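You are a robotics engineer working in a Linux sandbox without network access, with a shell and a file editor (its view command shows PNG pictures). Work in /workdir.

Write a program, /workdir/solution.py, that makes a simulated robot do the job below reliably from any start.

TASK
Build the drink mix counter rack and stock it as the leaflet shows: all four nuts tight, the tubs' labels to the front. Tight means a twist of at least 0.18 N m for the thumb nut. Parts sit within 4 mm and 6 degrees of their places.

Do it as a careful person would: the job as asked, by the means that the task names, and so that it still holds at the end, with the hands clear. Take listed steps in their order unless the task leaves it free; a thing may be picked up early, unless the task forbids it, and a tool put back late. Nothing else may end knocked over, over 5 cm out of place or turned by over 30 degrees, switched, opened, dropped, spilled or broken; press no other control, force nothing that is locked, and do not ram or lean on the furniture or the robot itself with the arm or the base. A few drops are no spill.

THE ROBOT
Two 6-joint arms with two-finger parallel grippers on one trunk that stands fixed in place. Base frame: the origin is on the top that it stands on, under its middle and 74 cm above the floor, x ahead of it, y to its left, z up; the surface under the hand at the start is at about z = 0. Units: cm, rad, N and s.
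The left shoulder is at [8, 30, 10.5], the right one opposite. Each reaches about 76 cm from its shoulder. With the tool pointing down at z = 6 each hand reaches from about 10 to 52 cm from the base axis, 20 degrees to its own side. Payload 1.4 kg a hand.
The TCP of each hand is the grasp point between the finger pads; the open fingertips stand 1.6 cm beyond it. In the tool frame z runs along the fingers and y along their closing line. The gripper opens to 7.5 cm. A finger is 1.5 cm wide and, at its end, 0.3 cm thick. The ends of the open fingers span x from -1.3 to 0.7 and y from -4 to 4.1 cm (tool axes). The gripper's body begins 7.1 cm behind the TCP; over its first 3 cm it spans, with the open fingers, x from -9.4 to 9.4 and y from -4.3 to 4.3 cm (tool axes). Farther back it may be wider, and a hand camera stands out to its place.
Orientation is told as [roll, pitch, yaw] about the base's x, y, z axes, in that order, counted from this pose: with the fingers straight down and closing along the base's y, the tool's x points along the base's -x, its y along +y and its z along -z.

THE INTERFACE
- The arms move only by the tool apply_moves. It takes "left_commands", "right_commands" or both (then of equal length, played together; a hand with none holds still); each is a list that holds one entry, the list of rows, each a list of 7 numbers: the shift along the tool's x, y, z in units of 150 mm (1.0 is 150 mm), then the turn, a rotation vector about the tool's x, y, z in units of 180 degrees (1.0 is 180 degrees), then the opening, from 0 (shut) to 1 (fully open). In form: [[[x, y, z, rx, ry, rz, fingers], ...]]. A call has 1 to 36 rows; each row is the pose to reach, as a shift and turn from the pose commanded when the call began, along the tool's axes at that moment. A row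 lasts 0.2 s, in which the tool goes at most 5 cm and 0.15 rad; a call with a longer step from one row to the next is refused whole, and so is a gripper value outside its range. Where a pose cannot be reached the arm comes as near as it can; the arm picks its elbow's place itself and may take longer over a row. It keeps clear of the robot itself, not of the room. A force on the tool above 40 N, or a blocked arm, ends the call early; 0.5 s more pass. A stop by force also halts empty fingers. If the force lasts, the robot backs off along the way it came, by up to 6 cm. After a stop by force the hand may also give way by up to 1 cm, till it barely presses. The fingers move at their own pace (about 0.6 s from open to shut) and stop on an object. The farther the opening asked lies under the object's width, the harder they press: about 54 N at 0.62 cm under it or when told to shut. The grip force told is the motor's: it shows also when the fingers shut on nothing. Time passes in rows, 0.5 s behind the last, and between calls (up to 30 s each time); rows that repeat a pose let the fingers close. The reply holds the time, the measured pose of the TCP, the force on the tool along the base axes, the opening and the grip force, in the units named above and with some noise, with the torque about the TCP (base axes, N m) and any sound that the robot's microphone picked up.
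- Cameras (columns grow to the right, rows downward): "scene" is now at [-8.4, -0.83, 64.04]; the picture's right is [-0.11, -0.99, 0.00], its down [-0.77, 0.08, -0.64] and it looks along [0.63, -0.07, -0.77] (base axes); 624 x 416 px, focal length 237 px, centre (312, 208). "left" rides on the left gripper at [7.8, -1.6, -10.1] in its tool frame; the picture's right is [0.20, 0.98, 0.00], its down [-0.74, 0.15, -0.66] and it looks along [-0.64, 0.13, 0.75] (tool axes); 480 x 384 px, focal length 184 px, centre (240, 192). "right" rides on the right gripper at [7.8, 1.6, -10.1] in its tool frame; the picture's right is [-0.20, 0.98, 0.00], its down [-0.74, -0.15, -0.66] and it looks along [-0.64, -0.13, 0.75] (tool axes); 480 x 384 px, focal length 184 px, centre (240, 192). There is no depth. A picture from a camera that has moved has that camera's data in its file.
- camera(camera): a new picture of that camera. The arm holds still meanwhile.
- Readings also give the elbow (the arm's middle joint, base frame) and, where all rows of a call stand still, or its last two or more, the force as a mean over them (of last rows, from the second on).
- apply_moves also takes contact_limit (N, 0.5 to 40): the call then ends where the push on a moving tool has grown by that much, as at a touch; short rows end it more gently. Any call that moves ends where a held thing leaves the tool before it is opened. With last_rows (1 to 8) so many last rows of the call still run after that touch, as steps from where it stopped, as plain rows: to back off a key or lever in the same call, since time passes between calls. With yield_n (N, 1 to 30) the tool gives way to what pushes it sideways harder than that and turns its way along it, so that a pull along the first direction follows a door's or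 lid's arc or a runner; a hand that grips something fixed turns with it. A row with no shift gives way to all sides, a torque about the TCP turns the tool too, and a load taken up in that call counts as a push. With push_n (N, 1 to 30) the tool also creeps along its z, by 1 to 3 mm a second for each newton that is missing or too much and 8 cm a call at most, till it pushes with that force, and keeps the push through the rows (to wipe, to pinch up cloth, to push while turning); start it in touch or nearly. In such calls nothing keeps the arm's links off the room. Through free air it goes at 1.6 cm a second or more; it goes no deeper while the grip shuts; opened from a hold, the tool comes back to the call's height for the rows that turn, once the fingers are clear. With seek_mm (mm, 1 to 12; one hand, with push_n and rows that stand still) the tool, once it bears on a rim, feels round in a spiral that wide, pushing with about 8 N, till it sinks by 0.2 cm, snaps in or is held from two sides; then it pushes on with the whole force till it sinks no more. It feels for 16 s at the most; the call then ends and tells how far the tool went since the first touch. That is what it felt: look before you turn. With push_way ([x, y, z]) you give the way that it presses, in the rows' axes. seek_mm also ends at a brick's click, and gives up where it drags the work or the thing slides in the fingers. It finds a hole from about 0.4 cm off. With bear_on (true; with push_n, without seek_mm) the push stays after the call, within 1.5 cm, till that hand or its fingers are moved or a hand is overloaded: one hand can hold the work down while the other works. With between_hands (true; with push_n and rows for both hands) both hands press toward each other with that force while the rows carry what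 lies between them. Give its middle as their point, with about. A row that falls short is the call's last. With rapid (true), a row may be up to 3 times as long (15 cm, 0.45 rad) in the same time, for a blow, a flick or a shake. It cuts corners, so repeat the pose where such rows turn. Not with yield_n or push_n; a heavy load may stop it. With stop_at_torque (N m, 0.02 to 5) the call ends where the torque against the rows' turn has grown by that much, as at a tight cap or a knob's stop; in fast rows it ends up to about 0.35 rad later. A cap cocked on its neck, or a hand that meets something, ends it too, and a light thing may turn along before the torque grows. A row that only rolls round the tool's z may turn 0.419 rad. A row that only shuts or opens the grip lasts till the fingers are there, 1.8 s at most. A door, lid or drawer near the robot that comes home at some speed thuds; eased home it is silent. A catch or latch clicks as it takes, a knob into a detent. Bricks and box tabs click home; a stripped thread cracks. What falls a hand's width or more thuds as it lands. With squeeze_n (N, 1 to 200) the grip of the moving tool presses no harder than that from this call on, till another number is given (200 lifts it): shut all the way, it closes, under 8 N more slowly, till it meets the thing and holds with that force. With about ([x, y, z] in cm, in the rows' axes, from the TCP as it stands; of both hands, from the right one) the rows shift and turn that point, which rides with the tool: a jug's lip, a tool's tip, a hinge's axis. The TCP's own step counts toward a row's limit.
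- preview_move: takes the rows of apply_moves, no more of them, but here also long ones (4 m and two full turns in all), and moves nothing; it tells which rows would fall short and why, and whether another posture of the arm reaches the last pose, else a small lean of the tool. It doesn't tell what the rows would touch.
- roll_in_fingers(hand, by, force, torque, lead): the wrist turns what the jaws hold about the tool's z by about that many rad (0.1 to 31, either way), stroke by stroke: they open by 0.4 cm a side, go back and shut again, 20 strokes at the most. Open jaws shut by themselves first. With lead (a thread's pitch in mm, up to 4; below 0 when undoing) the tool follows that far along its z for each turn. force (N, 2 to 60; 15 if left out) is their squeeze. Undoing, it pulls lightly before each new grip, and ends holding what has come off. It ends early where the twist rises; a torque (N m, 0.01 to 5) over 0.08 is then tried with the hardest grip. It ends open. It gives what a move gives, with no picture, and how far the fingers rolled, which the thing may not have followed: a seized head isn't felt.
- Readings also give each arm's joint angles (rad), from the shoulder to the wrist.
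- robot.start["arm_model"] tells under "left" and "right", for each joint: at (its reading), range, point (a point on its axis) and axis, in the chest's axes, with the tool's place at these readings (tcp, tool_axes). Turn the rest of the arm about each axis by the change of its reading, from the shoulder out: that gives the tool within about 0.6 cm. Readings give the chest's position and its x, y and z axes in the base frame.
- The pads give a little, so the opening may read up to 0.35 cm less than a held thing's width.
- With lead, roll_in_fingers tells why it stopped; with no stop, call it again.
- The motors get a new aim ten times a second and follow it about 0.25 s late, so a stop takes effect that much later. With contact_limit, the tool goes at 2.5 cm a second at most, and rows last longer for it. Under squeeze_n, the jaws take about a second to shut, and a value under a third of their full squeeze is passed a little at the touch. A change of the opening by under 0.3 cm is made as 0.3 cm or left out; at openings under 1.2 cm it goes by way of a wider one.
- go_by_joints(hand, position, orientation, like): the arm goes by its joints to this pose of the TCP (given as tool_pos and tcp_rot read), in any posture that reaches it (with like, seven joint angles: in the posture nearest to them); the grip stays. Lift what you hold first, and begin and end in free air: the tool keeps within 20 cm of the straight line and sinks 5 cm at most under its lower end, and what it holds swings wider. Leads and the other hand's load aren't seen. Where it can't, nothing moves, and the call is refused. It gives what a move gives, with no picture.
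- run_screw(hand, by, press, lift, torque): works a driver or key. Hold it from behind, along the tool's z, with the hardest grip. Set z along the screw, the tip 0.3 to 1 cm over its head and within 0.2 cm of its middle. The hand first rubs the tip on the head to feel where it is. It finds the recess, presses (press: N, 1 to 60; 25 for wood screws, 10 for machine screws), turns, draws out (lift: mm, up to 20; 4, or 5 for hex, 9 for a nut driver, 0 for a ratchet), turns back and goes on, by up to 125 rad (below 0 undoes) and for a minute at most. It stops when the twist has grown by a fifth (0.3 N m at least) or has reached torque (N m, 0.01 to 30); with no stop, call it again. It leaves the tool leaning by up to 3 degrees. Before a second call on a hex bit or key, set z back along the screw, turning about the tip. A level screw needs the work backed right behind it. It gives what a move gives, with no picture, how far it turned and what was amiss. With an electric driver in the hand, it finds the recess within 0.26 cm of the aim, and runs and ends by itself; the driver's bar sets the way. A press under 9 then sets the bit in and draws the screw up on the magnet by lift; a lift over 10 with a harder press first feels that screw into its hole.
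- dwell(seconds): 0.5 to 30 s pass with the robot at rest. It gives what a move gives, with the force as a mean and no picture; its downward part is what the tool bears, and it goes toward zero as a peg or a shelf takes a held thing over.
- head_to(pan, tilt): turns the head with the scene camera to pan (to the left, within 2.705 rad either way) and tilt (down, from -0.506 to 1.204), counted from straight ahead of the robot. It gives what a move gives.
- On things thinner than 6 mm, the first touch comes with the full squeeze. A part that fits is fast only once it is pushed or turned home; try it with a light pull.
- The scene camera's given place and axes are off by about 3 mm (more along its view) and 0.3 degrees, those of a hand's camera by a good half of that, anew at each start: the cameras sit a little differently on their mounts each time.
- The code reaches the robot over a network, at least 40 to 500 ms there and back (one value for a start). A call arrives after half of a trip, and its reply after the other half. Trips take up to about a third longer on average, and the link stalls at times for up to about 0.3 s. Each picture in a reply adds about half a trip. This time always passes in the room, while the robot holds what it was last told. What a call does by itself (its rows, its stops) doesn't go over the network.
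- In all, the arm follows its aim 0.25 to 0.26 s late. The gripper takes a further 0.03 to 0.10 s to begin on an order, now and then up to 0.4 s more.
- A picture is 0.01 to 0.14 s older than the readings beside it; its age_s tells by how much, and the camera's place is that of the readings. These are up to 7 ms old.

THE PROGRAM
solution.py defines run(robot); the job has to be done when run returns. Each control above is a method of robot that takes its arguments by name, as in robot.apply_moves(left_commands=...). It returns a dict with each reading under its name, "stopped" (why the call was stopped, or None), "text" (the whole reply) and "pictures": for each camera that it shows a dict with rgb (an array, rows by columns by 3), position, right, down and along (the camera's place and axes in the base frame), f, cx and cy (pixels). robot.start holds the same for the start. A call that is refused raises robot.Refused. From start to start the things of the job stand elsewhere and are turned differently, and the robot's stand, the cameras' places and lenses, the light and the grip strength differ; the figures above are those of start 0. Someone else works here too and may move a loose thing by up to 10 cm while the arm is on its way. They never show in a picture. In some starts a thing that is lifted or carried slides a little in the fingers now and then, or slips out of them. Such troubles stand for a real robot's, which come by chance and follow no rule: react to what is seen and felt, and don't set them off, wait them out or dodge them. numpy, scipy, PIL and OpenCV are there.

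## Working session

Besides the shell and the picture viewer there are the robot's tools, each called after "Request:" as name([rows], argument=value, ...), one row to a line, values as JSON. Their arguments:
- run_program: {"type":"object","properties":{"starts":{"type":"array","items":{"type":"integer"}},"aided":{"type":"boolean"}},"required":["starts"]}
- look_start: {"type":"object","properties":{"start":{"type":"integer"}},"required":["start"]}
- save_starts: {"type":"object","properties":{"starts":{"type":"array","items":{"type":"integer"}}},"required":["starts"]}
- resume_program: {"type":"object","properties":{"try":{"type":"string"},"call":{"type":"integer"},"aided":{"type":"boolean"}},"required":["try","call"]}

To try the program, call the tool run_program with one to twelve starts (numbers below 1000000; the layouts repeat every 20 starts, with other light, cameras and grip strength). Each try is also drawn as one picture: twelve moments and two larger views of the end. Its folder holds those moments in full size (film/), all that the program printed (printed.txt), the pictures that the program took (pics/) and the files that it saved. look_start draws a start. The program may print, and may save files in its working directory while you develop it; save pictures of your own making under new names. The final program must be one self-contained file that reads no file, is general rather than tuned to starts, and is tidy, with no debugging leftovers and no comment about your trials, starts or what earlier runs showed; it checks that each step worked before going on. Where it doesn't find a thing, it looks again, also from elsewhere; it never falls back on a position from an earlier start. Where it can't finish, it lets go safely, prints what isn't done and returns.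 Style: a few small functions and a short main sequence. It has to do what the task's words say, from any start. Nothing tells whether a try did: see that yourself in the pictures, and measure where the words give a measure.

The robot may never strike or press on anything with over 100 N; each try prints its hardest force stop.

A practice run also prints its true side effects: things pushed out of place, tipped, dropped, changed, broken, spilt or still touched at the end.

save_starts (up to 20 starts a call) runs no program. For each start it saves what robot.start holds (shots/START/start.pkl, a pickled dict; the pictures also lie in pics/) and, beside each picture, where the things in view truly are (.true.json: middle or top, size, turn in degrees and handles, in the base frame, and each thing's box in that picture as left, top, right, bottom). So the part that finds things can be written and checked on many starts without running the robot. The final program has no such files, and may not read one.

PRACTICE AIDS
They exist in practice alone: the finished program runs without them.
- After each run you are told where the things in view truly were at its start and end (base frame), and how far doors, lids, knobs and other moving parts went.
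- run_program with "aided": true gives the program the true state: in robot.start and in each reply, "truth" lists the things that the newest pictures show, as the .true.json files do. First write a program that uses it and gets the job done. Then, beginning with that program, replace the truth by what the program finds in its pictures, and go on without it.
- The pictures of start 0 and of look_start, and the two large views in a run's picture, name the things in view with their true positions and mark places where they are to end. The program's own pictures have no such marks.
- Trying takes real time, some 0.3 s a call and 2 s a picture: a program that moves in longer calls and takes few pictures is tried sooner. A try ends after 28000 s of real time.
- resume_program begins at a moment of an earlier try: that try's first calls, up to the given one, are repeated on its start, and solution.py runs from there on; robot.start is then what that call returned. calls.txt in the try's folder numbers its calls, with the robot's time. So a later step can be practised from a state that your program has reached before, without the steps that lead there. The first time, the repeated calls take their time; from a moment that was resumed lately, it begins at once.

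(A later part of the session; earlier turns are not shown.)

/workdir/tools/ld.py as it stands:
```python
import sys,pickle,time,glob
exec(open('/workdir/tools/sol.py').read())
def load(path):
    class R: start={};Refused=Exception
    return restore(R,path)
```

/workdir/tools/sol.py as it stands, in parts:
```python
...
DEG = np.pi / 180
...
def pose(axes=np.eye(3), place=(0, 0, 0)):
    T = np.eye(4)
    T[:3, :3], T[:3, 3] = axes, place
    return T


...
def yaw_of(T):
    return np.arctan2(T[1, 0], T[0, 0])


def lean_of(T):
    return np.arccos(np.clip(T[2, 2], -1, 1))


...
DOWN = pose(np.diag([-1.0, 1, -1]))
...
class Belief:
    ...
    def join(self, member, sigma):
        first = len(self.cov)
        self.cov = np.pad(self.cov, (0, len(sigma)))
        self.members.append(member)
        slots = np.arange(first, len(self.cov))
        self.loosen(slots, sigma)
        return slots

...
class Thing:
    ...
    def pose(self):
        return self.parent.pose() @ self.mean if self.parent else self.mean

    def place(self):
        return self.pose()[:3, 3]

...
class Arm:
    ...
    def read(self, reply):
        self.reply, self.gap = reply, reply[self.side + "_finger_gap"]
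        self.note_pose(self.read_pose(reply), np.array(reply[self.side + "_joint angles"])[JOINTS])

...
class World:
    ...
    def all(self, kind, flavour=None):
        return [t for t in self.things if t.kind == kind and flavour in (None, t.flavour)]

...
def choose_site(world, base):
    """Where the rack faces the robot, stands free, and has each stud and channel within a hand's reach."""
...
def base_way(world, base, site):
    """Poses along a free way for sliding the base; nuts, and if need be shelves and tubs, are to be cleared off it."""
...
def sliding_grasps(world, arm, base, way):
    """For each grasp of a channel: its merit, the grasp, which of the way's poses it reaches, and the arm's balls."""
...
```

```bash
cd /workdir && cat src/f_handle.py src/g_steps.py
```

```text
# ---------------------------------------------------------------- looking

def viewpoints(world, arm, point, distance, margin, count=500):
    """Free motor angles from which the hand's camera has that point in the open half of its picture, and its places."""
    T = np.array([pointing((0, 0, 0), arm.bearing(point) + yaw, pitch, roll) for yaw, pitch, roll
                  in RANDOM.uniform((-80, -5, -20), (80, 85, 20), (count, 3)) * DEG])
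    rays = arm.lens.rays(RANDOM.uniform((170, 70), (310, 140), (count, 2)))
    rays *= distance * RANDOM.uniform(0.85, 1.2, (count, 1)) / norm(rays, axis=1, keepdims=True)
    T[:, :3, 3] = point - (T[:, :3, :3] @ carry(arm.true_mount(), rays)[..., None])[..., 0]
    Q, room = arm.solve(T)
    good = room > 0.08
    if good.any():
        good[good] = world.clearance(arm, Q[good], cap=margin) >= margin
    return Q[good], (T[good] @ arm.true_mount())[:, :3, 3]


def go_and_see(world, arm, points, distance=20, margin=2.5, facing=None):
    """Takes the hand's camera to where these points show, if possible from the side that `facing` points to."""
    middle, other = points.mean(0), world.other(arm)
    for farther in (1, 1.4, 1.9):
        Q, eyes = viewpoints(world, arm, middle, distance * farther, margin)
        if len(Q):
            break
    else:
        raise Trouble(f"the {arm.side} hand finds no place to look from")
    Q, eyes, balls = Q[:60], eyes[:60], other.balls(other.q, other.gap)[0]
    merit = np.array([1 - hidden(eye, points, world.solids(), balls).mean() for eye in eyes])
    if facing is None:
        merit -= 0.05 * norm(Q - arm.q, axis=1)
    else:
        merit += 0.5 * (eyes - middle) @ facing / norm(eyes - middle, axis=1)
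    world.go(arm, Q[np.argsort(-merit)[:3]], min(margin, 4))


def top_of(thing):
    return carry(thing.pose(), thing.shape.points[:: 1 + len(thing.shape.points) // 40] + [0, 0, 0.1])


def shows(world, arm, wanted):
    """Takes a picture; true if the part is in it. Loose parts that fit it badly are sought near their places."""
    view = world.view(arm)
    seen = world.study(view, [wanted])
    for thing in [t for t in world.things if t.parent is None and not t.lost]:
        sighting = seen.get(thing)
        quality, plain = (sighting.quality, sighting.plain() and sighting.count > 35) if sighting else (0, False)
        absent = wanted.rides_on(thing) and not any(t in seen and seen[t].fits for t in (thing, wanted))
        if absent or plain and quality < (0.75 if thing.kind == "shelf" else 0.4):
            if search(world, view, thing, 13, max(FITS, quality + 0.12)) and wanted.rides_on(thing):
                seen = world.study(view, [wanted])
    return wanted in seen and seen[wanted].fits


def nearer_arm(world, place):
    return min(world.arms, key=lambda arm: norm(arm.pivots[0, :2] - place[:2]))


def sweep(world, things):
    """Searches the table for these parts with the hands' cameras. Returns those not found."""
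    for x, y in itertools.product((16, 42), (20, 38, 0, -20, -40)):
        if things and world.right_end < y < world.left_end:
            arm = world.work_with(nearer_arm(world, np.array([x, y])))
            go_and_see(world, arm, grid((x - 5, x + 5), (y - 5, y + 5), [1]), 30)
            view = world.view(arm)
            world.study(view)
            things = [thing for thing in things if not search(world, view, thing)]
    return things


def find_again(world, thing):
    """Looks for a part that is not where it was: near by, then from the head, then everywhere."""
    thing = thing.parent if isinstance(thing.parent, Thing) and thing.parent.kind == "holder" else thing
    thing.attach(None)
    thing.missing, last = True, thing.place() * [1, 1, 0]
    arm = world.work_with(nearer_arm(world, last))
    go_and_see(world, arm, last + ring(6, 1.5), 30)
    view = world.view(arm)
    world.study(view)
    if not search(world, view, thing, 16):
        world.park(arm)
        if survey(world, [thing]) and sweep(world, [thing]):
            raise Trouble(f"a {thing} is not to be found")


def look_at(world, thing, facing=(-0.9, 0, 0.5)):
    """Looks at a loose part from near by, and searches for it if it is not there."""
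    arm = world.work_with(nearer_arm(world, thing.place()))
    go_and_see(world, arm, top_of(thing), 17 + thing.shape.radius / 2, 3, np.array(facing))
    if not shows(world, arm, thing):
        find_again(world, thing)


def calibrate(world, arm):
    """Looks at the parts from several sides, till the arm's model agrees with the pictures."""
    world.work_with(arm)
    targets = sorted((t for t in world.things if not t.parent and not t.lost),
                     key=lambda t: norm(t.place()[:2] - arm.pivots[0, :2]))
    base, good = world.all("base")[0], 0
    for k, target in enumerate([base, base, *targets[:8:2], base, *targets[1:8:2], base]):
        distance, margin = (36, 7) if good < 1 else (27, 5) if good < 3 else (20, 3)
        go_and_see(world, arm, top_of(target), distance, margin, np.array([0, arm.sign * (-1) ** k * 0.6, 0]))
        view = world.view(arm)
        seen = world.study(view)
        good += sum(s.count for s in seen.values() if s.fits) > 150
        if base in seen and seen[base].fits and Colours(world, view).front_shows(base) < -0.15:
            base.put(None, base.pose() @ turn(z=np.pi), ON_TABLE)
            world.study(view)
        if good >= 7:
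            return
    if good < 4:
        raise Trouble(f"the {arm.side} hand's camera does not make out the parts")


# ---------------------------------------------------------------- taking and setting down

# For each kind: its width between the fingers, how much wider they open, and the squeeze.
GRIPS = {"base": (2.14, 1.8, 200), "frame": (1.2, 1.6, 200), "shelf": (5.6, 1.5, 200), "sign": (0.4, 2.0, 200),
         "nut": (2.54, 1.2, 200), "tub": (4.26, 1.2, 25)}
BACK, ABOVE, RELEASE = 6.0, 2.5, 0.7
IN_HAND = spread((0.2, 0.08, 0.2), (1.2, 3, 1.2))


def touching(point, depth, yaw, pitch):
    """A tool pose whose fingertips reach that far past the point."""
    return pointing(point, yaw * DEG, pitch * DEG) @ shift(z=depth - TIP)


def grasps(kind):
    """Tool poses in the part's frame, each with a cost."""
    around, pairs = range(0, 360, 15), itertools.product
    if kind == "base":
        return [(touching((x, y, 2.05), 0.7, yaw, pitch), pitch / 60)
                for x, y, yaw, pitch in pairs((-SPAN, SPAN), (-6.5, 0, 7), (-90, 90), (0, 15, 30))]
    if kind == "frame":
        return [(touching((0, 0.2, 8.6), 1.6, 90, pitch), abs(pitch - 30) / 60) for pitch in range(10, 55, 5)]
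    if kind == "shelf":
        return [(touching((side * 3, 0, 1.1), 0.8, 90 + side * 90, pitch), pitch / 60)
                for side, pitch in pairs((-1, 1), range(0, 40, 5))]
    if kind == "sign":
        return [(touching((side * x, 0, 6.2), 1.2, 90 + side * 90, pitch), x / 20 + pitch / 100)
                for side, x, pitch in pairs((-1, 1), (2, 4, 6), range(20, 55, 5))]
    if kind == "nut":
        return [(touching((0, 0, 1.1), 0.75, yaw, pitch), pitch / 40) for yaw, pitch in pairs(around, (0, 15, 30, 40))]
    return [(touching((0, 0, 5.4), 1.2, yaw, pitch), pitch / 100) for yaw, pitch in pairs(around, range(0, 55, 10))]


def ease(world, arm, thing, tools, spare=None):
    """How well the arm gets to each of these tool poses to take or leave the part: 0 to 2, or -inf."""
    width, wider, _ = GRIPS[thing.kind]
    tools = np.reshape(tools, (-1, 4, 4))
    Q, room = arm.solve(np.stack([tools, shift(z=ABOVE) @ tools, tools @ shift(z=-ABOVE)], 1))
    Q, room, clear = Q.reshape(-1, 3, 6), room.reshape(-1, 3).min(1), np.full(len(tools), -1.0)
    if (room > 0.01).any():
        clear[room > 0.01] = world.clearance(arm, Q[room > 0.01].reshape(-1, 6), width + (spare or wider), [thing],
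                                             bare=True, cap=1.0).reshape(-1, 3).min(1)
    return np.where(clear > 0, np.minimum(room / 0.25, 1) + np.minimum(clear, 1), -np.inf)


class Plan(NamedTuple):
    merit: float
    thing: Thing
    arm: Arm = None
    grasp: np.ndarray = None
    goal: np.ndarray = None


def best_of(plans):
    return max(plans, key=lambda plan: plan.merit)


def best_plan(world, thing, goals):
    """The best plan for moving the part to one of the goals, which are (pose, cost)."""
    plans, held = [Plan(-np.inf, thing)], isinstance(thing.parent, Arm)
    holds, costs = map(np.array, zip(*([(inv(thing.mean), 0)] if held else grasps(thing.kind))))
    for arm in [] if not goals else [thing.parent] if held else world.arms:
        poses, goal_costs = map(np.array, zip(*goals))
        taking = np.array([9.0]) if held else ease(world, arm, thing, thing.pose() @ holds) - costs
        chosen = [k for k in np.argsort(-taking)[:max(8, 1500 // len(poses))] if taking[k] > -np.inf]
        if chosen:
            leaving = ease(world, arm, thing, poses @ holds[chosen, None], RELEASE).reshape(len(chosen), -1)
            merits = taking[chosen, None] + leaving - goal_costs
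            k, goal = np.unravel_index(merits.argmax(), merits.shape)
            plans.append(Plan(merits[k, goal], thing, arm, holds[chosen[k]], poses[goal]))
    return best_of(plans)


def reach(world, arm, *tools):
    """Goes to the first of these tool poses that is free and within reach."""
    Q, room = arm.solve(np.array(tools))
    if room.max() < 0:
        raise Trouble(f"the {arm.side} hand cannot reach there")
    merit = np.minimum(room, 0.02) * 200 + world.clearance(arm, Q, cap=0.5)
    world.go(arm, [Q[k] for k in np.argsort(-merit, kind="stable") if room[k] >= 0])


def holds_it(arm, thing):
    return -0.45 < arm.gap - GRIPS[thing.kind][0] < 0.3


def close_in(world, arm, thing, grasp):
    """Grips the part, after looking whether it is still there."""
    width, wider, squeeze = GRIPS[thing.kind]
    arm.grip(width + wider)
    planned = thing.pose() @ grasp
    reach(world, arm, *[planned @ shift(z=-back) for back in (BACK, 4, ABOVE)])
    if not shows(world, arm, thing):
        find_again(world, thing)
        raise Trouble(f"a {thing} was not at its place")
    if norm((thing.pose() @ grasp - planned)[:3] * [10, 10, 10, 1]) > 2.5:
        raise Trouble(f"a {thing} has been moved")
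    arm.slide(thing.pose() @ grasp @ shift(z=-ABOVE))
    if not shows(world, arm, thing) or arm.miss(thing.pose() @ grasp @ shift(z=-ABOVE)) > 1.2:
        raise Trouble(f"a {thing} has been moved")
    arm.settle(thing.pose() @ grasp @ shift(z=-ABOVE), 0.3)
    arm.advance(thing.pose() @ grasp)
    if arm.miss(thing.pose() @ grasp) < 1.2:
        arm.settle(thing.pose() @ grasp, 0.2)
    if arm.miss(thing.pose() @ grasp) > 0.6:
        raise Trouble(f"the fingers do not get round a {thing}")
    arm.grip(0, squeeze)
    if not holds_it(arm, thing):
        raise Trouble(f"the fingers missed a {thing}")


def take(world, plan):
    merit, thing, arm, grasp, _ = plan
    if merit == -np.inf:
        raise Trouble(f"neither hand can take a {thing} to its place")
    if thing.parent is not arm:
        close_in(world, world.work_with(arm), thing, grasp)
        thing.clasp(arm, grasp, IN_HAND)
        thing.placed, thing.clues = False, thing.clues * 0.5
        arm.slide(shift(z=ABOVE) @ arm.pose(), 0.7)
    check_load(world, arm, thing)


def let_go(world, arm, thing, parent, play):
    """Leaves the part with its new parent, and draws the hand back."""
    arm.grip(GRIPS[thing.kind][0] + RELEASE)
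    thing.attach(parent)
    thing.play = play
    back_off(world, arm)


def back_off(world, arm):
    """Draws the empty hand back by the freest of a few straight ways."""
    here = arm.pose()
    ends = [end for way in (4.5, 3) for end in (here @ shift(z=-way), shift(z=way) @ here,
                                                shift(z=way / 2) @ here @ shift(z=-way / 2) @ turn(y=-0.12))]
    Q, room = arm.solve([between(here, end, part) for end in ends for part in (0.3, 0.6, 1)], arm.q)
    merits = np.minimum(world.clearance(arm, Q), [0.2, 0.5, 1] * len(ends)) + 10 * np.minimum(room, 0)
    arm.slide(ends[np.argmax(merits.reshape(-1, 3).sum(1) - 0.01 * np.arange(len(ends)))], 0.8)


def check_load(world, arm, thing):
    """Looks how the part lies in the fingers, in which it may have slid."""
    if not holds_it(arm, thing):
        raise Trouble(f"a {thing} slipped out of the fingers")
    other = world.other(arm)
    thing.loosen(thing.play * 0.3)
    if not any([shows(world, eye, thing) for eye in ([arm] if other.is_parked() else [other, arm])]):
        raise Trouble(f"a {thing} does not show in the fingers")


def carry_over(world, arm, thing, goal, height):
    """Carries the held part to a little over that height above the goal, which is a function giving its pose."""
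    reach(world, arm, *[shift(z=height + more) @ goal() @ inv(thing.mean) for more in (2.5, 1.2, 0.3)])
    check_load(world, arm, thing)


def lay(thing):
    """Tells the filter that the part lies flat on the table."""
    thing.loosen(spread(0.1, 1))
    thing.pin(planar(*thing.place()[:2], yaw_of(thing.pose())), spread((99, 99, 0.03), (0.1, 0.1, 999)))


def move_on_table(world, plan):
    _, thing, arm, _, goal = plan
    take(world, plan)
    carry_over(world, arm, thing, lambda: goal, 0.5)
    arm.slide(shift(z=0.8) @ goal @ inv(thing.mean))
    arm.advance(shift(z=-0.1) @ goal @ inv(thing.mean))
    let_go(world, arm, thing, None, ON_TABLE)
    lay(thing)
    if not shows(world, arm, thing):
        find_again(world, thing)


def free_spots(world, thing, user, avoid=np.empty((0, 3)), count=25):
    """Poses on the table, with costs, from which that arm can take the part with its fingers straight down."""
    places = grid(np.arange(8, 44, 2.0), np.arange(world.right_end + 4, world.left_end - 4, 2.0), [0])
    distance = norm(places[:, :2] - user.pivots[0, :2], axis=1)
    places = places[(distance > 16) & (distance < 39)]
    yaws = [yaw_of(thing.pose())] if thing.shape.round else yaw_of(thing.pose()) + np.arange(-90, 91, 30) * DEG
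    poses = np.array([planar(x, y, yaw) for x, y, _ in places for yaw in yaws])
    points = thing.shape.points[::3] @ poses[:, :3, :3].transpose(0, 2, 1) + poses[:, None, :3, 3]
    room = world.gaps(np.pad(points, ((0, 0), (0, 0), (0, 1))), [thing])
    if len(avoid):
        room = np.minimum(room, KDTree(avoid[:, :2]).query(points[..., :2])[0].min(1) - 1)
    costs = (5 - room) * 0.5 + norm(poses[:, :3, 3] - thing.place(), axis=1) / 40
    return [(poses[k], costs[k]) for k in np.argsort(costs)[:count * 3:3] if room[k] > 1.5]


# ---------------------------------------------------------------- the steps

def look_around(world):
    """Swings the arms aside, finds the parts and calibrates both arms by them."""
    for arm in world.arms:
        arm.slide(arm.ahead(arm.bearing(arm.pose()[:3, 3]), 24, 22, 32 * DEG), 3)
        arm.travel(arm.solve([arm.ahead(arm.sign * 80 * DEG, 24, 24, 36 * DEG), arm.parked()])[0], 3.8)
    missing = survey(world, expect_parts(world))
    base, holder = world.all("base")[0], world.all("holder")[0]
    if base.lost or holder.lost:
        raise Trouble("the base or the frames are not to be found")
    if Colours(world, world.view(world.head)).front_shows(base) < 0:
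        base.put(None, base.pose() @ turn(z=np.pi), ON_TABLE)
    world.fence()
    for arm in world.arms:
        calibrate(world, arm)
    if missing and sweep(world, missing):
        raise Trouble("not all parts are to be found")
    for thing in sorted(world.things, key=lambda t: t.place()[1])[::-1]:
        if not thing.parent and not thing.confirmed:
            look_at(world, thing)


def stud_top(side, level):
    """In the base's frame."""
    y, z = STEPS[level]
    return np.array([side * SPAN, CHANNEL_Y + y, PLATE + z + STUD])


def nut_room(arm, places):
    """The room left in the arm's joints with a nut upright over these stud tops."""
    return arm.solve([pointing(place + [0, 0, 2.6], arm.bearing(place)) for place in places])[1]


def base_gaps(world, ways, without):
    """How near the base comes to anything at these (x, y, yaw)."""
    points = SHAPES["base"].middles[SHAPES["base"].middles[:, 2] < 1.2][::2]
    balls = np.array([carry(planar(*way), points) for way in ways])
    return world.gaps(np.pad(balls, ((0, 0), (0, 0), (0, 1))), without)


def choose_site(world, base):
    """Where the rack faces the robot, stands free, and has each stud and channel within a hand's reach."""
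    sites = grid(np.arange(15, 28, 1.5), np.arange(-9, 10, 1.5), np.array([-100, -90, -80]) * DEG)
    poses, nuts, shelves = np.array([planar(*site) for site in sites]), world.all("nut"), world.all("shelf")
    studs = np.concatenate([carry(T, [stud_top(side, level) for side in (-1, 1) for level in STEPS]) for T in poses])
    room = np.max([nut_room(arm, studs) for arm in world.arms], axis=0).reshape(-1, 4).min(1)
    for side in (-1, 1):
        room = np.minimum(room, world.left.solve(poses @ touching((side * SPAN, 0, 13), 1.4, 90, 30))[1])
    room = np.minimum(room, world.left.solve(poses @ touching((-4, SLOT_Y, 29), 1.2, 0, 50))[1] / 2)
    fixed, loose = base_gaps(world, sites, [base, *nuts, *shelves]), base_gaps(world, sites, [base, *nuts])
    merit = (np.minimum(room / DEG, 6) + np.minimum(fixed, 3) + 2 * np.clip(loose, 0, 2)
             - 0.1 * abs(sites[:, 0] - 21) - 6 * abs(sites[:, 2] + np.pi / 2))
    merit[(room < 1.5 * DEG) | (fixed < 1)] = -np.inf
    if merit.max() == -np.inf:
        raise Trouble("there is no room to build the rack")
    return sites[merit.argmax()]


def base_way(world, base, site):
    """Poses along a free way for sliding the base; nuts, and if need be shelves and tubs, are to be cleared off it."""
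    start, weights = np.r_[base.place()[:2], site[2] + wrap(yaw_of(base.pose()) - site[2])], np.array([1, 1, 14])
    nodes = between_rows(start, site, RANDOM.random(1000)) + RANDOM.normal(size=(1000, 3)) * [4, 5, 0.25]
    for kinds in (["nut"], ["nut", "shelf"], ["nut", "shelf", "tub"]):
        without = [t for t in world.things if t.kind in kinds or t is base]
        if base_gaps(world, [site], without)[0] > 0.8:
            corners = WayFinder(start, site, weights, lambda ways: base_gaps(world, ways, without), 1.8).find(lambda: nodes)
            if corners is not None:
                return np.array([planar(*way) for a, b in zip(corners, corners[1:])
                                 for way in np.linspace(a, b, int(norm((b - a) * weights)) + 2)[1:]])
    raise Trouble("there is no free way for the base")


def clear_way(world, base, way):
    """Sets aside what lies in the base's way. Nuts go to the arm that will need them."""
    swept = np.concatenate([carry(T, base.shape.points) for T in [*way[::2], way[-1]]])
    near_site = KDTree(carry(way[-1], base.shape.points)[:, :2])

    def in_way(thing):
        points = carry(thing.pose(), thing.shape.points)[:, :2]
        beside_rack = thing.kind == "nut" and near_site.query(points)[0].min() < 2.5
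        return beside_rack or KDTree(swept[:, :2]).query(points)[0].min() < (1.5 if thing.kind == "nut" else 0.8)

    loose = [t for t in world.things if t.kind in ("nut", "shelf", "tub") and not t.lost]
    for thing in sorted(filter(in_way, loose), key=lambda t: t.place()[1]):
        ready = sum(nearer_arm(world, t.place()) is world.right and not in_way(t) for t in world.all("nut"))
        needed = sum(carry(way[-1], stud_top(side, level))[1] < 3 for side in (-1, 1) for level in STEPS)
        for user in world.arms[::-1] if thing.kind != "nut" or ready < needed else world.arms:
            plan = best_plan(world, thing, free_spots(world, thing, user, swept))
            if plan.merit > -np.inf:
                break
        move_on_table(world, plan)


def sliding_grasps(world, arm, base, way):
    """For each grasp of a channel: its merit, the grasp, which of the way's poses it reaches, and the arm's balls."""
    gap = GRIPS["base"][0] + RELEASE
    for grasp, cost in grasps("base"):
        taking = ease(world, arm, base, base.pose() @ grasp)[0]
        if taking > -np.inf:
            Q, room = arm.solve(np.r_[[base.pose()], way] @ grasp)
            good = (room[1:] > 0.12) & (abs(np.diff(Q, axis=0)).max(1) < 0.4)
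            good &= world.clearance(arm, Q[1:], gap, [base], bare=True) > 0.8
            yield taking - cost, grasp, good, arm.balls(Q[1:], gap)[:, ::2]


def plan_drag(world, base, way):
    """A grasp for each hand, one on either channel, and how many of the way's poses they reach together."""
    best = (-np.inf, 0, None)
    for left, right in itertools.product(*[list(sliding_grasps(world, arm, base, way)) for arm in world.arms]):
        (x, y), good = left[1][:2, 3] + right[1][:2, 3], left[2] & right[2]
        merit = left[0] + right[0] - abs(y) / 6
        if abs(x) < 1 and merit + np.argmin(np.r_[good, False]) > best[0]:
            count = np.argmin(np.r_[good & (ball_gaps(left[3], right[3]) > 4), False])
            best = max(best, (merit + count, count, (left[1], right[1])), key=lambda option: option[0])
    if best[1] < min(3, len(way)):
        raise Trouble("the hands cannot slide the base on")
    return best[1:]


def pulling(tool, lag):
    """The command under which the soft arm keeps this tool pose while its tip is held back by that much."""
    at = shift(*tool[:3, 3])
    return shift(*lag) @ shift(z=0.2 * norm(lag)) @ at @ turn(*np.cross(lag, [0, 0, 1]) / 26) @ inv(at) @ tool


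def drag(world, base, way):
    """Slides the heavy base with both hands, as far along the way as one grip allows."""
    count, holds = plan_drag(world, base, way)
    world.park(world.right)
    for arm, grasp in zip(world.arms, holds):
        close_in(world, arm, base, grasp)
    holds, lags = inv(base.pose()) @ [arm.pose() for arm in world.arms], np.zeros((2, 3))
    for k, goal in enumerate([*way[1:count:2], *[way[count - 1]] * 4]):
        aims = {arm: arm.solve(pulling(goal @ hold, lag), arm.q)[0] for arm, hold, lag in zip(world.arms, holds, lags)}
        stopped = move(aims)
        places = np.array([arm.pose()[:3, 3] for arm in world.arms])
        misses = ((goal @ holds)[:, :3, 3] - places) * [1, 1, 0]
        held = all(holds_it(arm, base) for arm in world.arms)
        if stopped or not held or abs(misses).max() > 6 or 2 * k >= count and abs(misses).max() < 0.3:
            break
        across = (places[0] - places[1]) / norm(places[0] - places[1])
        lags += misses
        lags -= np.outer([0.5, -0.5], across) * ((lags[0] - lags[1]) @ across)
        lags /= max(1, norm(lags, axis=1).max() / 7)
    now, then = places[0] - places[1], holds[0, :3, 3] - holds[1, :3, 3]
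    reached = planar(*places.mean(0)[:2], np.arctan2(now[1], now[0]) - np.arctan2(then[1], then[0]))
    move({arm: [arm.q] for arm in world.arms})
    base.put(None, reached @ shift(*-holds[:, :2, 3].mean(0)), ON_TABLE * 1.5)
    for arm in world.arms:
        arm.grip(GRIPS["base"][0] + RELEASE)
    for arm in world.arms:
        back_off(world, arm)
    if not shows(world, world.right, base):
        find_again(world, base)


def set_base(world):
    base = world.all("base")[0]
    site = choose_site(world, base)
    for _ in range(8):
        if norm(base.place()[:2] - site[:2]) < 0.8 and abs(wrap(yaw_of(base.pose()) - site[2])) < 4 * DEG:
            base.placed = True
            return
        way = base_way(world, base, site)
        clear_way(world, base, way)
        drag(world, base, way)
    raise Trouble("the base does not get to its place")
```

```bash
cd /workdir && cat src/h_build.py src/i_nuts.py src/j_tubs.py src/k_main.py
```

```text
# ---------------------------------------------------------------- fitting the parts

def offset(thing, goal):
    """How the part lies against the goal, as a twist in the goal's axes."""
    return to_twist(inv(goal) @ thing.pose())


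def about(point, motion):
    return shift(*point) @ motion @ shift(*-np.array(point))


def watch(world, arm, points, facing):
    """Brings the other hand's camera to where it sees these points of the work."""
    go_and_see(world, world.other(arm), points, 19, 3, facing)


def enter(world, arm, thing, way, corner, depth):
    """Lowers the held part till that corner of it is in its fit; way(height) gives its pose with the corner that
    high above the rim. Where it lands on the rim, it is lifted and aimed anew."""
    def tool(height):
        return way(height) @ inv(thing.mean)

    def miss():
        return carry(thing.pose(), corner) - carry(way(0), corner)

    for _ in range(8):
        arm.slide(tool(0.6))
        check_load(world, arm, thing)
        arm.settle(tool(0.35), 0.1)
        log("   hover", miss(), offset(thing, way(0)) / spread(1, 1))
        arm.advance(tool(-depth))
        check_load(world, arm, thing)
        log("   down ", miss(), offset(thing, way(0)) / spread(1, 1))
        if miss()[2] < -0.3:
            return
        arm.advance(way(0.5) @ inv(way(0)) @ arm.pose())
    raise Trouble(f"a {thing} does not go in")


def leave(world, arm, thing, goal, play):
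    """Lets go of a part of the rack, and looks whether it stays at its place."""
    base, other = world.all("base")[0], world.other(arm)
    let_go(world, arm, thing, base, play)
    thing.put(base, inv(base.pose()) @ goal, play * 2)
    seen = not other.is_parked() and shows(world, other, thing) or shows(world, arm, thing)
    log("   end  ", offset(thing, goal) / spread(1, 1), seen)
    if not seen and not inspect(world, thing):
        thing.missing = True
        raise Trouble(f"a {thing} is not at its place")
    check_place(thing, goal)


def check_place(thing, goal):
    miss = offset(thing, goal)
    thing.placed = norm(miss[:3]) < (0.7 if thing.kind == "nut" else 0.32) and norm(miss[3:]) < 4 * DEG
    if not thing.placed:
        raise Trouble(f"a {thing} does not sit right")


def inspect(world, thing):
    """Looks at a part of the rack from the front; true if it shows where it is taken to be."""
    for arm in sorted(world.arms, key=lambda arm: norm(arm.pivots[0, :2] - thing.place()[:2])):
        go_and_see(world, world.work_with(arm), top_of(thing), 18, 3, -world.all("base")[0].pose()[:3, 1])
        if shows(world, arm, thing):
            return True
    return False


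IN_CHANNEL = spread((0.08, 0.1, 0.03), (0.15, 0.6, 0.4))


def fit_frame(world, side):
    base, local = world.all("base")[0], shift(side * SPAN, CHANNEL_Y, PLATE)
    frames = [t for t in world.all("frame") if not t.placed]
    plan = best_of(best_plan(world, t, [(base.pose() @ local, 0.5 * k)]) for k, t in enumerate(frames))
    frame, arm = plan.thing, plan.arm
    depth, corner = CHANNEL_TOP - PLATE, (0, 8.5, 0)

    def goal(y=0.0, z=0.0, tilt=0.0):
        return base.pose() @ local @ shift(0, y, z) @ about(corner, turn(x=-tilt * DEG))

    take(world, plan)
    carry_over(world, arm, frame, lambda: goal(-0.8, depth, 4.5), 0)
    watch(world, arm, carry(goal(), grid([0], (-8, -4, 0, 4, 8), (2, 5))), -side * base.pose()[:3, 0])
    enter(world, arm, frame, lambda height: goal(-0.8, depth + height, 4.5), corner, 1.0)
    for y, z, tilt in ((0.6, 0.7, 4.5), (0.5, 0.2, 0), (0, -0.6, 0)):
        arm.advance(goal(y, z, tilt) @ inv(frame.mean))
        check_load(world, arm, frame)
        log("   step ", offset(frame, goal()) / spread(1, 1))
    leave(world, arm, frame, goal(), IN_CHANNEL)


def frame_at(world, side):
    """The frame that stands on this side of the base."""
    return max((t for t in world.all("frame") if t.placed), key=lambda t: side * t.mean[0, 3])


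def stud(world, side, level):
    """The pose of a stud's foot."""
    return frame_at(world, side).pose() @ shift(0, *STEPS[level])


def across(left, right):
    """The level pose half way between two places, with its x toward the second."""
    return planar(*(left + right)[:2] / 2, np.arctan2(*(right - left)[1::-1]), (left + right)[2] / 2)


def slanting(side, first, second, inward=0.0):
    """A pose across the rack, raised by `first` over the frame on that side and by `second` over the other."""
    return shift(-side * inward, 0, (first + second) / 2) @ turn(y=side * (second - first) / (2 * SPAN))


def take_across(world, kind, home):
    """Takes a part that goes across the rack either way round. Returns the arm, the part, the rack's side on which
    the hand's camera will be, and the part's turn."""
    goals = [(home @ turn(z=angle), 0) for angle in (0, np.pi)]
    plan = best_of(best_plan(world, thing, goals) for thing in world.all(kind) if not thing.placed)
    take(world, plan)
    flip = inv(home) @ plan.goal
    log("   plan", plan.merit, plan.arm.side, (flip @ plan.grasp)[0, 3], lean_of(plan.grasp @ DOWN) / DEG)
    return plan.arm, plan.thing, np.sign((flip @ plan.grasp)[0, 0]), flip


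ON_STUDS = spread((0.08, 0.08, 0.03), (0.3, 0.15, 0.4))


def fit_shelf(world, level):
    def home():
        return across(*[stud(world, side, level)[:3, 3] for side in (-1, 1)])

    arm, shelf, side, flip = take_across(world, "shelf", home())

    def goal(first, second):
        return home() @ slanting(side, first, second) @ flip

    carry_over(world, arm, shelf, lambda: goal(STUD, STUD + 1.2), 0)
    watch(world, arm, carry(home(), grid(-side * np.array([4, 8, 10.7, 12.5]), (-2.8, 0, 2.8), [STUD + 1])), -home()[:3, 1])
    holes = carry(flip, [(side * SPAN, 0, 0), (-side * SPAN, 0, 0)])
    for frame in world.all("frame"):
        frame.play = spread((0.08, 0.1, 0.03), (0.15, 1.5, 0.4))
    enter(world, arm, shelf, lambda height: goal(STUD + height, STUD + height + 1.2), holes[0], 0.8)
    enter(world, arm, shelf, lambda height: goal(STUD - 0.9, STUD + height), holes[1], 0.9)
    arm.advance(goal(-0.4, -0.4) @ inv(shelf.mean))
    check_load(world, arm, shelf)
    log("   in   ", offset(shelf, goal(0, 0)) / spread(1, 1))
    leave(world, arm, shelf, goal(0, 0), ON_STUDS)


IN_SLOTS = spread((0.12, 0.06, 0.04), (0.8, 0.15, 0.2))


def fit_sign(world):
    def home():
        return across(*[carry(frame_at(world, side).pose(), (0, SLOT_Y, SLOT_BOTTOM - NOTCH)) for side in (-1, 1)])

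    depth = POST_TOP - SLOT_BOTTOM
    arm, sign, side, flip = take_across(world, "sign", home() @ shift(z=depth))

    def goal(first, second, inward=0.0):
        return home() @ about((0, 0, NOTCH), slanting(side, first, second, inward)) @ flip

    carry_over(world, arm, sign, lambda: goal(depth, depth + 2.6, 0.6), 0)
    watch(world, arm, carry(home(), grid(-side * np.array([4, 8, 10.7, 12.5]), [0], (3, 5, 8))),
          -home()[:3, 1] - side * home()[:3, 0])
    ears = carry(flip, [(side * SPAN, 0, NOTCH), (-side * SPAN, 0, NOTCH)])
    enter(world, arm, sign, lambda height: goal(depth + height, depth + height + 2.6, 0.6), ears[0], 0.9)
    arm.advance(goal(1.6, depth + 1.7, -0.35) @ inv(sign.mean))
    enter(world, arm, sign, lambda height: goal(1.6, depth + height, -0.35), ears[1], 1.0)
    for waypoint in ((1.6, 1.7, 0.5), (0.1, 1.7, 0.5), (0, 1.7, -0.5), (-0.4, -0.5, -0.3)):
        arm.advance(goal(*waypoint) @ inv(sign.mean))
        check_load(world, arm, sign)
        log("   step ", offset(sign, goal(*waypoint)) / spread(1, 1))
    leave(world, arm, sign, goal(0, 0), IN_SLOTS)


# ---------------------------------------------------------------- the nuts

ON_STUD = spread((0.05, 0.05, 0.2), (1, 1, 0.1))
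LOOSE_GAP, THREAD, TWIST = GRIPS["nut"][0] + 0.8, 0.1, 0.3


def turned(place, cost=0.0):
    """Goals for a round part at that place, in all turns."""
    return [(shift(*place) @ turn(z=yaw), cost) for yaw in np.arange(0, 360, 15) * DEG]


def nut_on(world, side, level):
    foot = stud(world, side, level)[:3, 3]
    return next((t for t in world.all("nut") if t.placed and norm(t.place() - foot) < 2), None)


def set_nut(world, side, level):
    """Puts a nut over the stud; if none can be taken there at once, one is first brought to the nearer arm."""
    def top():
        return stud(world, side, level)[:3, 3] + [0, 0, STUD]

    nuts, user = [t for t in world.all("nut") if not t.placed], nearer_arm(world, top())
    plan = best_of(best_plan(world, t, turned(top() - [0, 0, 0.8])) for t in nuts)
    if plan.merit < 0.5:
        spots = {t: [goal for T, cost in free_spots(world, t, user, count=6) for goal in turned(T[:3, 3], cost)]
                 for t in nuts}
        move_on_table(world, best_of(best_plan(world, t, spots[t]) for t in nuts))
        plan = best_of(best_plan(world, t, turned(top() - [0, 0, 0.8])) for t in nuts)
    _, nut, arm, _, goal = plan
    log("   plan", plan.merit, arm and arm.side, arm and lean_of(plan.grasp @ DOWN) / DEG)

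    def way(height):
        return shift(*top()) @ shift(z=height) @ turn(z=yaw_of(goal))

    take(world, plan)
    carry_over(world, arm, nut, lambda: way(0), 0)
    enter(world, arm, nut, way, (0, 0, 0), 0.9)
    leave(world, arm, nut, way(-0.75), ON_STUD)


def nut_tool(foot, yaw, tips=0.65):
    """The tool round the stud with this foot, its tips that high above the shelf."""
    return touching(foot + [0, 0, SHELF_FLOOR + tips], 0, yaw / DEG, 0)


def free_turn(world, arm, nut, foot):
    """The widest range of yaws in which the hand can work the nut on the stud with this foot."""
    yaws = arm.bearing(foot) + np.arange(-120, 121, 5) * DEG
    good = np.ones(len(yaws), bool)
    for tips in (0.65, 2.2):
        Q, room = arm.solve([nut_tool(foot, yaw, tips) for yaw in yaws])
        good &= (room > 0.02) & (world.clearance(arm, Q, LOOSE_GAP, [nut], bare=True) > 0.25)
    runs = np.flatnonzero(np.diff(np.r_[0, good, 0])).reshape(-1, 2)
    first, last = max(runs, key=lambda run: run[1] - run[0], default=(0, 1))
    return yaws[first], yaws[last - 1]


def stroke(arm, foot, high, low, pace):
    """Grips the nut and turns it from the high yaw to the low one, pressing lightly, then opens and goes back.
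    Returns how far it turned, and whether the twist ended it."""
    arm.opening = 0
    stopped = arm.follow([arm.q, *arm.line(nut_tool(foot, low, 0.45), 1, pace)], False,
                         rapid=pace > 0.14, stop_at_torque=TWIST)
    gap, miss = arm.gap, norm(arm.pose()[:2, 3] - foot[:2])
    went = wrap(high - yaw_of(arm.pose() @ DOWN))
    log("   stroke", round(went / DEG), stopped and stopped[:60], gap, round(miss, 2), arm.reply[arm.side + "_torque"])
    if abs(gap - GRIPS["nut"][0]) > 0.4 or miss > 0.9:
        raise Trouble("the fingers lost a nut while turning it")
    arm.opening = LOOSE_GAP
    arm.follow([arm.q, *arm.line(nut_tool(foot, high), 1, 0.27)], rapid=True)
    return went, "torque" in (stopped or "")


def fit_nut(world, side, level):
    """Runs a nut down its stud, till it sits on the shelf and twice withstands the twist."""
    def foot():
        return stud(world, side, level)[:3, 3]

    def height():
        nut.loosen(spread((0.02, 0.02, 0.15), 0.1))
        if not shows(world, arm, nut):
            raise Trouble("a nut does not show on its stud")
        log("   height", round(nut.place()[2] - foot()[2] - SHELF_FLOOR, 2))
        return nut.place()[2] - foot()[2] - SHELF_FLOOR

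    if not nut_on(world, side, level):
        set_nut(world, side, level)
    nut = nut_on(world, side, level)
    ranges = {arm: free_turn(world, arm, nut, foot()) for arm in world.arms}
    arm = max(ranges, key=lambda arm: np.ptp(ranges[arm]))
    low, high = ranges[arm]
    if high - low < 25 * DEG:
        raise Trouble("neither hand can turn a nut")
    world.work_with(arm).grip(LOOSE_GAP)
    reach(world, arm, *[nut_tool(foot(), high, tips) for tips in (3, 2.3)])
    height()
    arm.settle(nut_tool(foot(), high, 2.3), 0.2)
    arm.advance(nut_tool(foot(), high))
    turns, firm = 0, 0
    while firm < 2:
        above, until = height(), turns + 1.4
        while turns < until and firm < 2:
            arm.settle(nut_tool(foot(), high), 0.35)
            near = above - (turns + 1.4 - until) * THREAD < 0.12
            went, twisted = stroke(arm, foot(), high, low, 0.1 if near or firm else 0.27)
            turns, firm = turns + max(went / (2 * np.pi), 0.05), firm + 1 if twisted and (not firm or went < 0.8) else twisted
        if turns > 11:
            raise Trouble("a nut does not come tight")
    if height() > 0.15:
        raise Trouble("a nut jams above the shelf")
    back_off(world, arm)


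# ---------------------------------------------------------------- the tubs

STOCK = {"upper": "lemon", "lower": "orange"}
IN_POCKET = spread((0.1, 0.1, 0.03), (0.2, 0.2, 1))


def pocket(world, level, place):
    """The pose of a tub that stands in that pocket with its label to the front."""
    shelf = across(*[stud(world, side, level)[:3, 3] for side in (-1, 1)])
    return shelf @ shift(place * POCKET, 0, SHELF_FLOOR)


def find_label(world, tub):
    """Looks at the tub's wall, if need be from several sides, till its turn is known well enough to plan by."""
    for facing in ((-0.9, 0, 0.4), (-0.3, 0.9, 0.4), (-0.3, -0.9, 0.4)):
        if label_doubt(tub) > 25:
            look_at(world, tub, facing)


def staging_plan(world, tub, goal):
    """A plan for setting the tub down, turned so that it can then be taken to the goal, or more nearly so."""
    holds, costs = map(np.array, zip(*grasps("tub")))
    goals = []
    for arm in world.arms:
        leaving = ease(world, arm, tub, goal @ holds, RELEASE) - costs
        for spot, cost in free_spots(world, tub, arm, count=4) if leaving.max() > -np.inf else ():
            good = np.argsort(-leaving)[:8]
            poses = np.array([T for T, _ in turned(spot[:3, 3])])
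            merits = (ease(world, arm, tub, poses[:, None] @ holds[good]).reshape(len(poses), -1) + leaving[good]).max(1)
            rest = cdist(np.arange(24)[:, None], np.arange(-24, 48)[:, None]) * 0.4 + 4 * (np.eye(24, 72, 24) == 0)
            goals += zip(poses, cost - (np.tile(merits, 3) - rest).max(1))
    return best_plan(world, tub, [goal for goal in goals if goal[1] < np.inf])


def stock(world, level, place):
    """Sets a tub of the right flavour into that pocket, with its label to the front."""
    def way(height):
        return shift(z=height + 1.4) @ pocket(world, level, place)

    goal = pocket(world, level, place)
    tubs = [t for t in world.all("tub", STOCK[level]) if not t.placed]
    tubs = [t for t in tubs if norm(t.place() - goal[:3, 3]) < 2] or tubs
    for tub in tubs:
        find_label(world, tub)
    plan = best_of(best_plan(world, t, [(goal, 0)]) for t in tubs)
    for _ in range(3):
        log("   plan", plan.merit, plan.arm and plan.arm.side, [label_doubt(t) for t in tubs])
        if plan.merit < 0.8:
            staging = best_of(staging_plan(world, t, goal) for t in tubs)
            if staging.merit > -np.inf:
                move_on_table(world, staging)
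                plan = best_plan(world, staging.thing, [(goal, 0)])
    _, tub, arm, _, _ = plan
    take(world, plan)
    carry_over(world, arm, tub, lambda: way(0), 0)
    enter(world, arm, tub, way, (0, 0, 0), 0.9)
    arm.settle(way(-1.1) @ inv(tub.mean), 0.15)
    arm.advance(way(-1.6) @ inv(tub.mean))
    leave(world, arm, tub, tub.pose(), IN_POCKET)
    log("   tub  ", offset(tub, pocket(world, level, place)) / spread(1, 1), label_doubt(tub))
    if label_doubt(tub) > 4:
        inspect(world, tub)
        log("   tub  ", offset(tub, pocket(world, level, place)) / spread(1, 1), label_doubt(tub))
    check_place(tub, pocket(world, level, place))


# ---------------------------------------------------------------- the job

def recover(world):
    """Frees the hands after a trouble, and finds what they have lost. Frames and the sign stay in the hand."""
    lost = []
    for arm in world.arms:
        held = next(iter(world.load(arm)), None)
        if held and holds_it(arm, held):
            if world.clearance(arm, arm.q)[0] < 1:
                arm.slide(shift(z=3) @ arm.pose(), 0.6)
            continue
        if held:
            held.attach(None)
            held.missing = True
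            lost.append(held)
        if arm.opening == 0:
            arm.grip(arm.gap + 1)
        if world.clearance(arm, arm.q)[0] < 1:
            back_off(world, arm)
    for thing in world.things:
        if isinstance(thing.parent, Arm) and thing.kind in LOOSE:
            move_on_table(world, best_plan(world, thing, free_spots(world, thing, thing.parent)))
    for thing in world.things:
        if thing.missing:
            find_again(world, thing)


def attempt(world, step, *arguments):
    """Does the step; after a trouble it clears up and tries anew."""
    for tries in range(6):
        try:
            if tries:
                recover(world)
            return step(world, *arguments)
        except (Trouble, world.robot.Refused) as trouble:
            last = trouble
            log("TROUBLE", step.__name__, trouble)
    raise Trouble(last)
```

```bash
cd /workdir && cat > tools/t30.py <<'EOF'
exec(open('/workdir/tools/ld.py').read())
w=load('/workdir/runs/038_start105/state_fail.pkl')
base=w.all('base')[0]
for t in w.things:
    if not t.parent: print(t, t.place(), round(yaw_of(t.pose())/DEG))
site=choose_site(w,base); print(site[:2],site[2]/DEG)
way=base_way(w,base,site); print(len(way)); print([(round(T[0,3]),round(T[1,3]),round(yaw_of(T)/DEG)) for T in way])
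for arm in w.arms:
    for m,g,good,b in sliding_grasps(w,arm,base,way):
        print(arm.side, round(m,2), g[:2,3].round(1), (base.pose()@g)[:2,3].round(), 'yaw',round(yaw_of(g@DOWN)/DEG), round(lean_of(g@DOWN)/DEG), ''.join('#' if x else '.' for x in good))
EOF
python3 tools/t30.py; grep -n -i "meet the robot" runs/038_start100/dev.txt | cut -c1-330 | head -3; grep -n "drag\|TROUBLE" runs/038_start105/dev.txt | cut -c1-120 | head -20
```

```text
base [ 22.91 -10.98   0.03] -173
holder [37.14 14.23  0.01] -85
shelf [ 26.97 -32.74   0.01] 1
shelf [ 23.14 -41.97  -0.  ] 7
lemon tub [ 45.77 -16.77  -0.02] -89
orange tub [44.44 -1.84 -0.03] -77
lemon tub [42.52 -9.25 -0.03] -133
orange tub [ 43.37 -24.49  -0.  ] -23
lemon tub [ 51.32 -41.07   0.01] -63
orange tub [ 45.36 -31.57  -0.  ] -102
nut [16.1  22.28  0.01] -46
nut [ 42.05 -36.92  -0.  ] -59
nut [ 41.95 -40.96  -0.  ] -67
nut [24.1  31.07 -0.01] -84
[16.5  0. ] -90.0
28
[(23, -11, -169), (22, -10, -166), (22, -10, -162), (22, -10, -158), (21, -10, -155), (21, -10, -151), (21, -9, -147), (20, -9, -144), (20, -9, -140), (20, -9, -136), (19, -8, -133), (19, -8, -129), (19, -8, -126), (19, -8, -122), (18, -7, -118), (18, -7, -115), (18, -7, -111), (17, -7, -107), (17, -6, -104), (17, -6, -100), (16, -6, -96), (16, -5, -94), (16, -5, -92), (16, -4, -92), (16, -3, -91), (16, -2, -91), (16, -1, -90), (16, 0, -90)]
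left 1.94 [-10.7  -6.5] [33. -3.] yaw 90 0 ##################........##
left 1.75 [-10.7  -6.7] [33. -3.] yaw 90 15 #################.........##
left 1.5 [-10.7  -7. ] [33. -3.] yaw 90 30 #################...........
left 1.75 [-10.7  -0.2] [33. -9.] yaw 90 15 ####################.....###
left 1.5 [-10.7  -0.4] [33. -9.] yaw 90 30 ##################........##
left 1.5 [-10.7   6.6] [ 34. -16.] yaw 90 30 ############################
left 1.53 [10.7 -6.5] [11. -6.] yaw 90 0 .....................#######
left 1.46 [10.7 -6.7] [11. -6.] yaw 90 15 ............................
left 1.15 [10.7 -7. ] [11. -5.] yaw 90 30 ............................
left 0.91 [10.7  0. ] [ 12. -12.] yaw 90 0 ................############
left 1.19 [10.7 -0.2] [ 12. -12.] yaw 90 15 ................############
left 1.1 [10.7 -0.4] [ 12. -12.] yaw 90 30 ............................
left 0.83 [10.7  6.6] [ 13. -19.] yaw 90 30 ..........##################
right 2.0 [-10.7  -6.5] [33. -3.] yaw -90 0 ################............
right 1.75 [-10.7  -6.3] [33. -3.] yaw -90 15 ####################........
right 1.5 [-10.7  -6. ] [33. -4.] yaw -90 30 ############################
right 2.0 [-10.7   0. ] [ 34. -10.] yaw -90 0 ##########################..
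right 1.75 [-10.7   0.2] [ 34. -10.] yaw -90 15 ############################
right 1.5 [-10.7   0.4] [ 34. -10.] yaw -90 30 ############################
right 1.15 [-10.7   0. ] [ 34. -10.] yaw 90 0 ..##########################
right 2.0 [-10.7   7. ] [ 34. -17.] yaw -90 0 ############################
right 1.75 [-10.7   7.2] [ 34. -17.] yaw -90 15 ######################..#...
right 1.5 [-10.7   7.4] [ 34. -17.] yaw -90 30 ############....#...........
right 2.0 [-10.7   7. ] [ 34. -17.] yaw 90 0 ############################
right 1.05 [-10.7   6.8] [ 34. -16.] yaw 90 15 ############################
right 1.15 [10.7 -6.5] [11. -6.] yaw -90 0 ............................
right 0.94 [10.7 -6.3] [12. -6.] yaw -90 15 ..................#########.
right 1.09 [10.7 -6. ] [12. -6.] yaw -90 30 ..........############....##
right 1.86 [10.7  0. ] [ 12. -12.] yaw -90 0 ............################
right 1.33 [10.7  0.2] [ 12. -13.] yaw -90 15 ...##################.......
right 1.15 [10.7  7. ] [ 13. -19.] yaw -90 0 .#........#########.........
386:[525 1137s]   TEXT right hand out of reach, approached as far as the arm can: row 4 (row 4: the arm would meet the robot's body; short by 0.4 cm and 0.0 rad)
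396:[532 1146s]   TEXT right hand out of reach, approached as far as the arm can: row 4 (row 4: the arm would meet the robot's body; short by 0.6 cm and 0.0 rad)
89:[106 262s] drag base@[ 26.66 -13.44  -0.02]
101:[153 345s] drag base@[ 24.16 -12.35   0.02]
109:[187 398s] drag base@[ 22.91 -10.98   0.03]
110:[187 398s] TROUBLE set_base the hands cannot slide the base on
114:[187 398s] drag base@[ 22.91 -10.98   0.03]
115:[187 398s] TROUBLE set_base the hands cannot slide the base on
119:[187 398s] drag base@[ 22.91 -10.98   0.03]
120:[187 398s] TROUBLE set_base the hands cannot slide the base on
124:[187 398s] drag base@[ 22.91 -10.98   0.03]
125:[187 398s] TROUBLE set_base the hands cannot slide the base on
129:[187 398s] drag base@[ 22.91 -10.98   0.03]
130:[187 398s] TROUBLE set_base the hands cannot slide the base on
134:[187 398s] drag base@[ 22.91 -10.98   0.03]
135:[187 398s] TROUBLE set_base the hands cannot slide the base on
```

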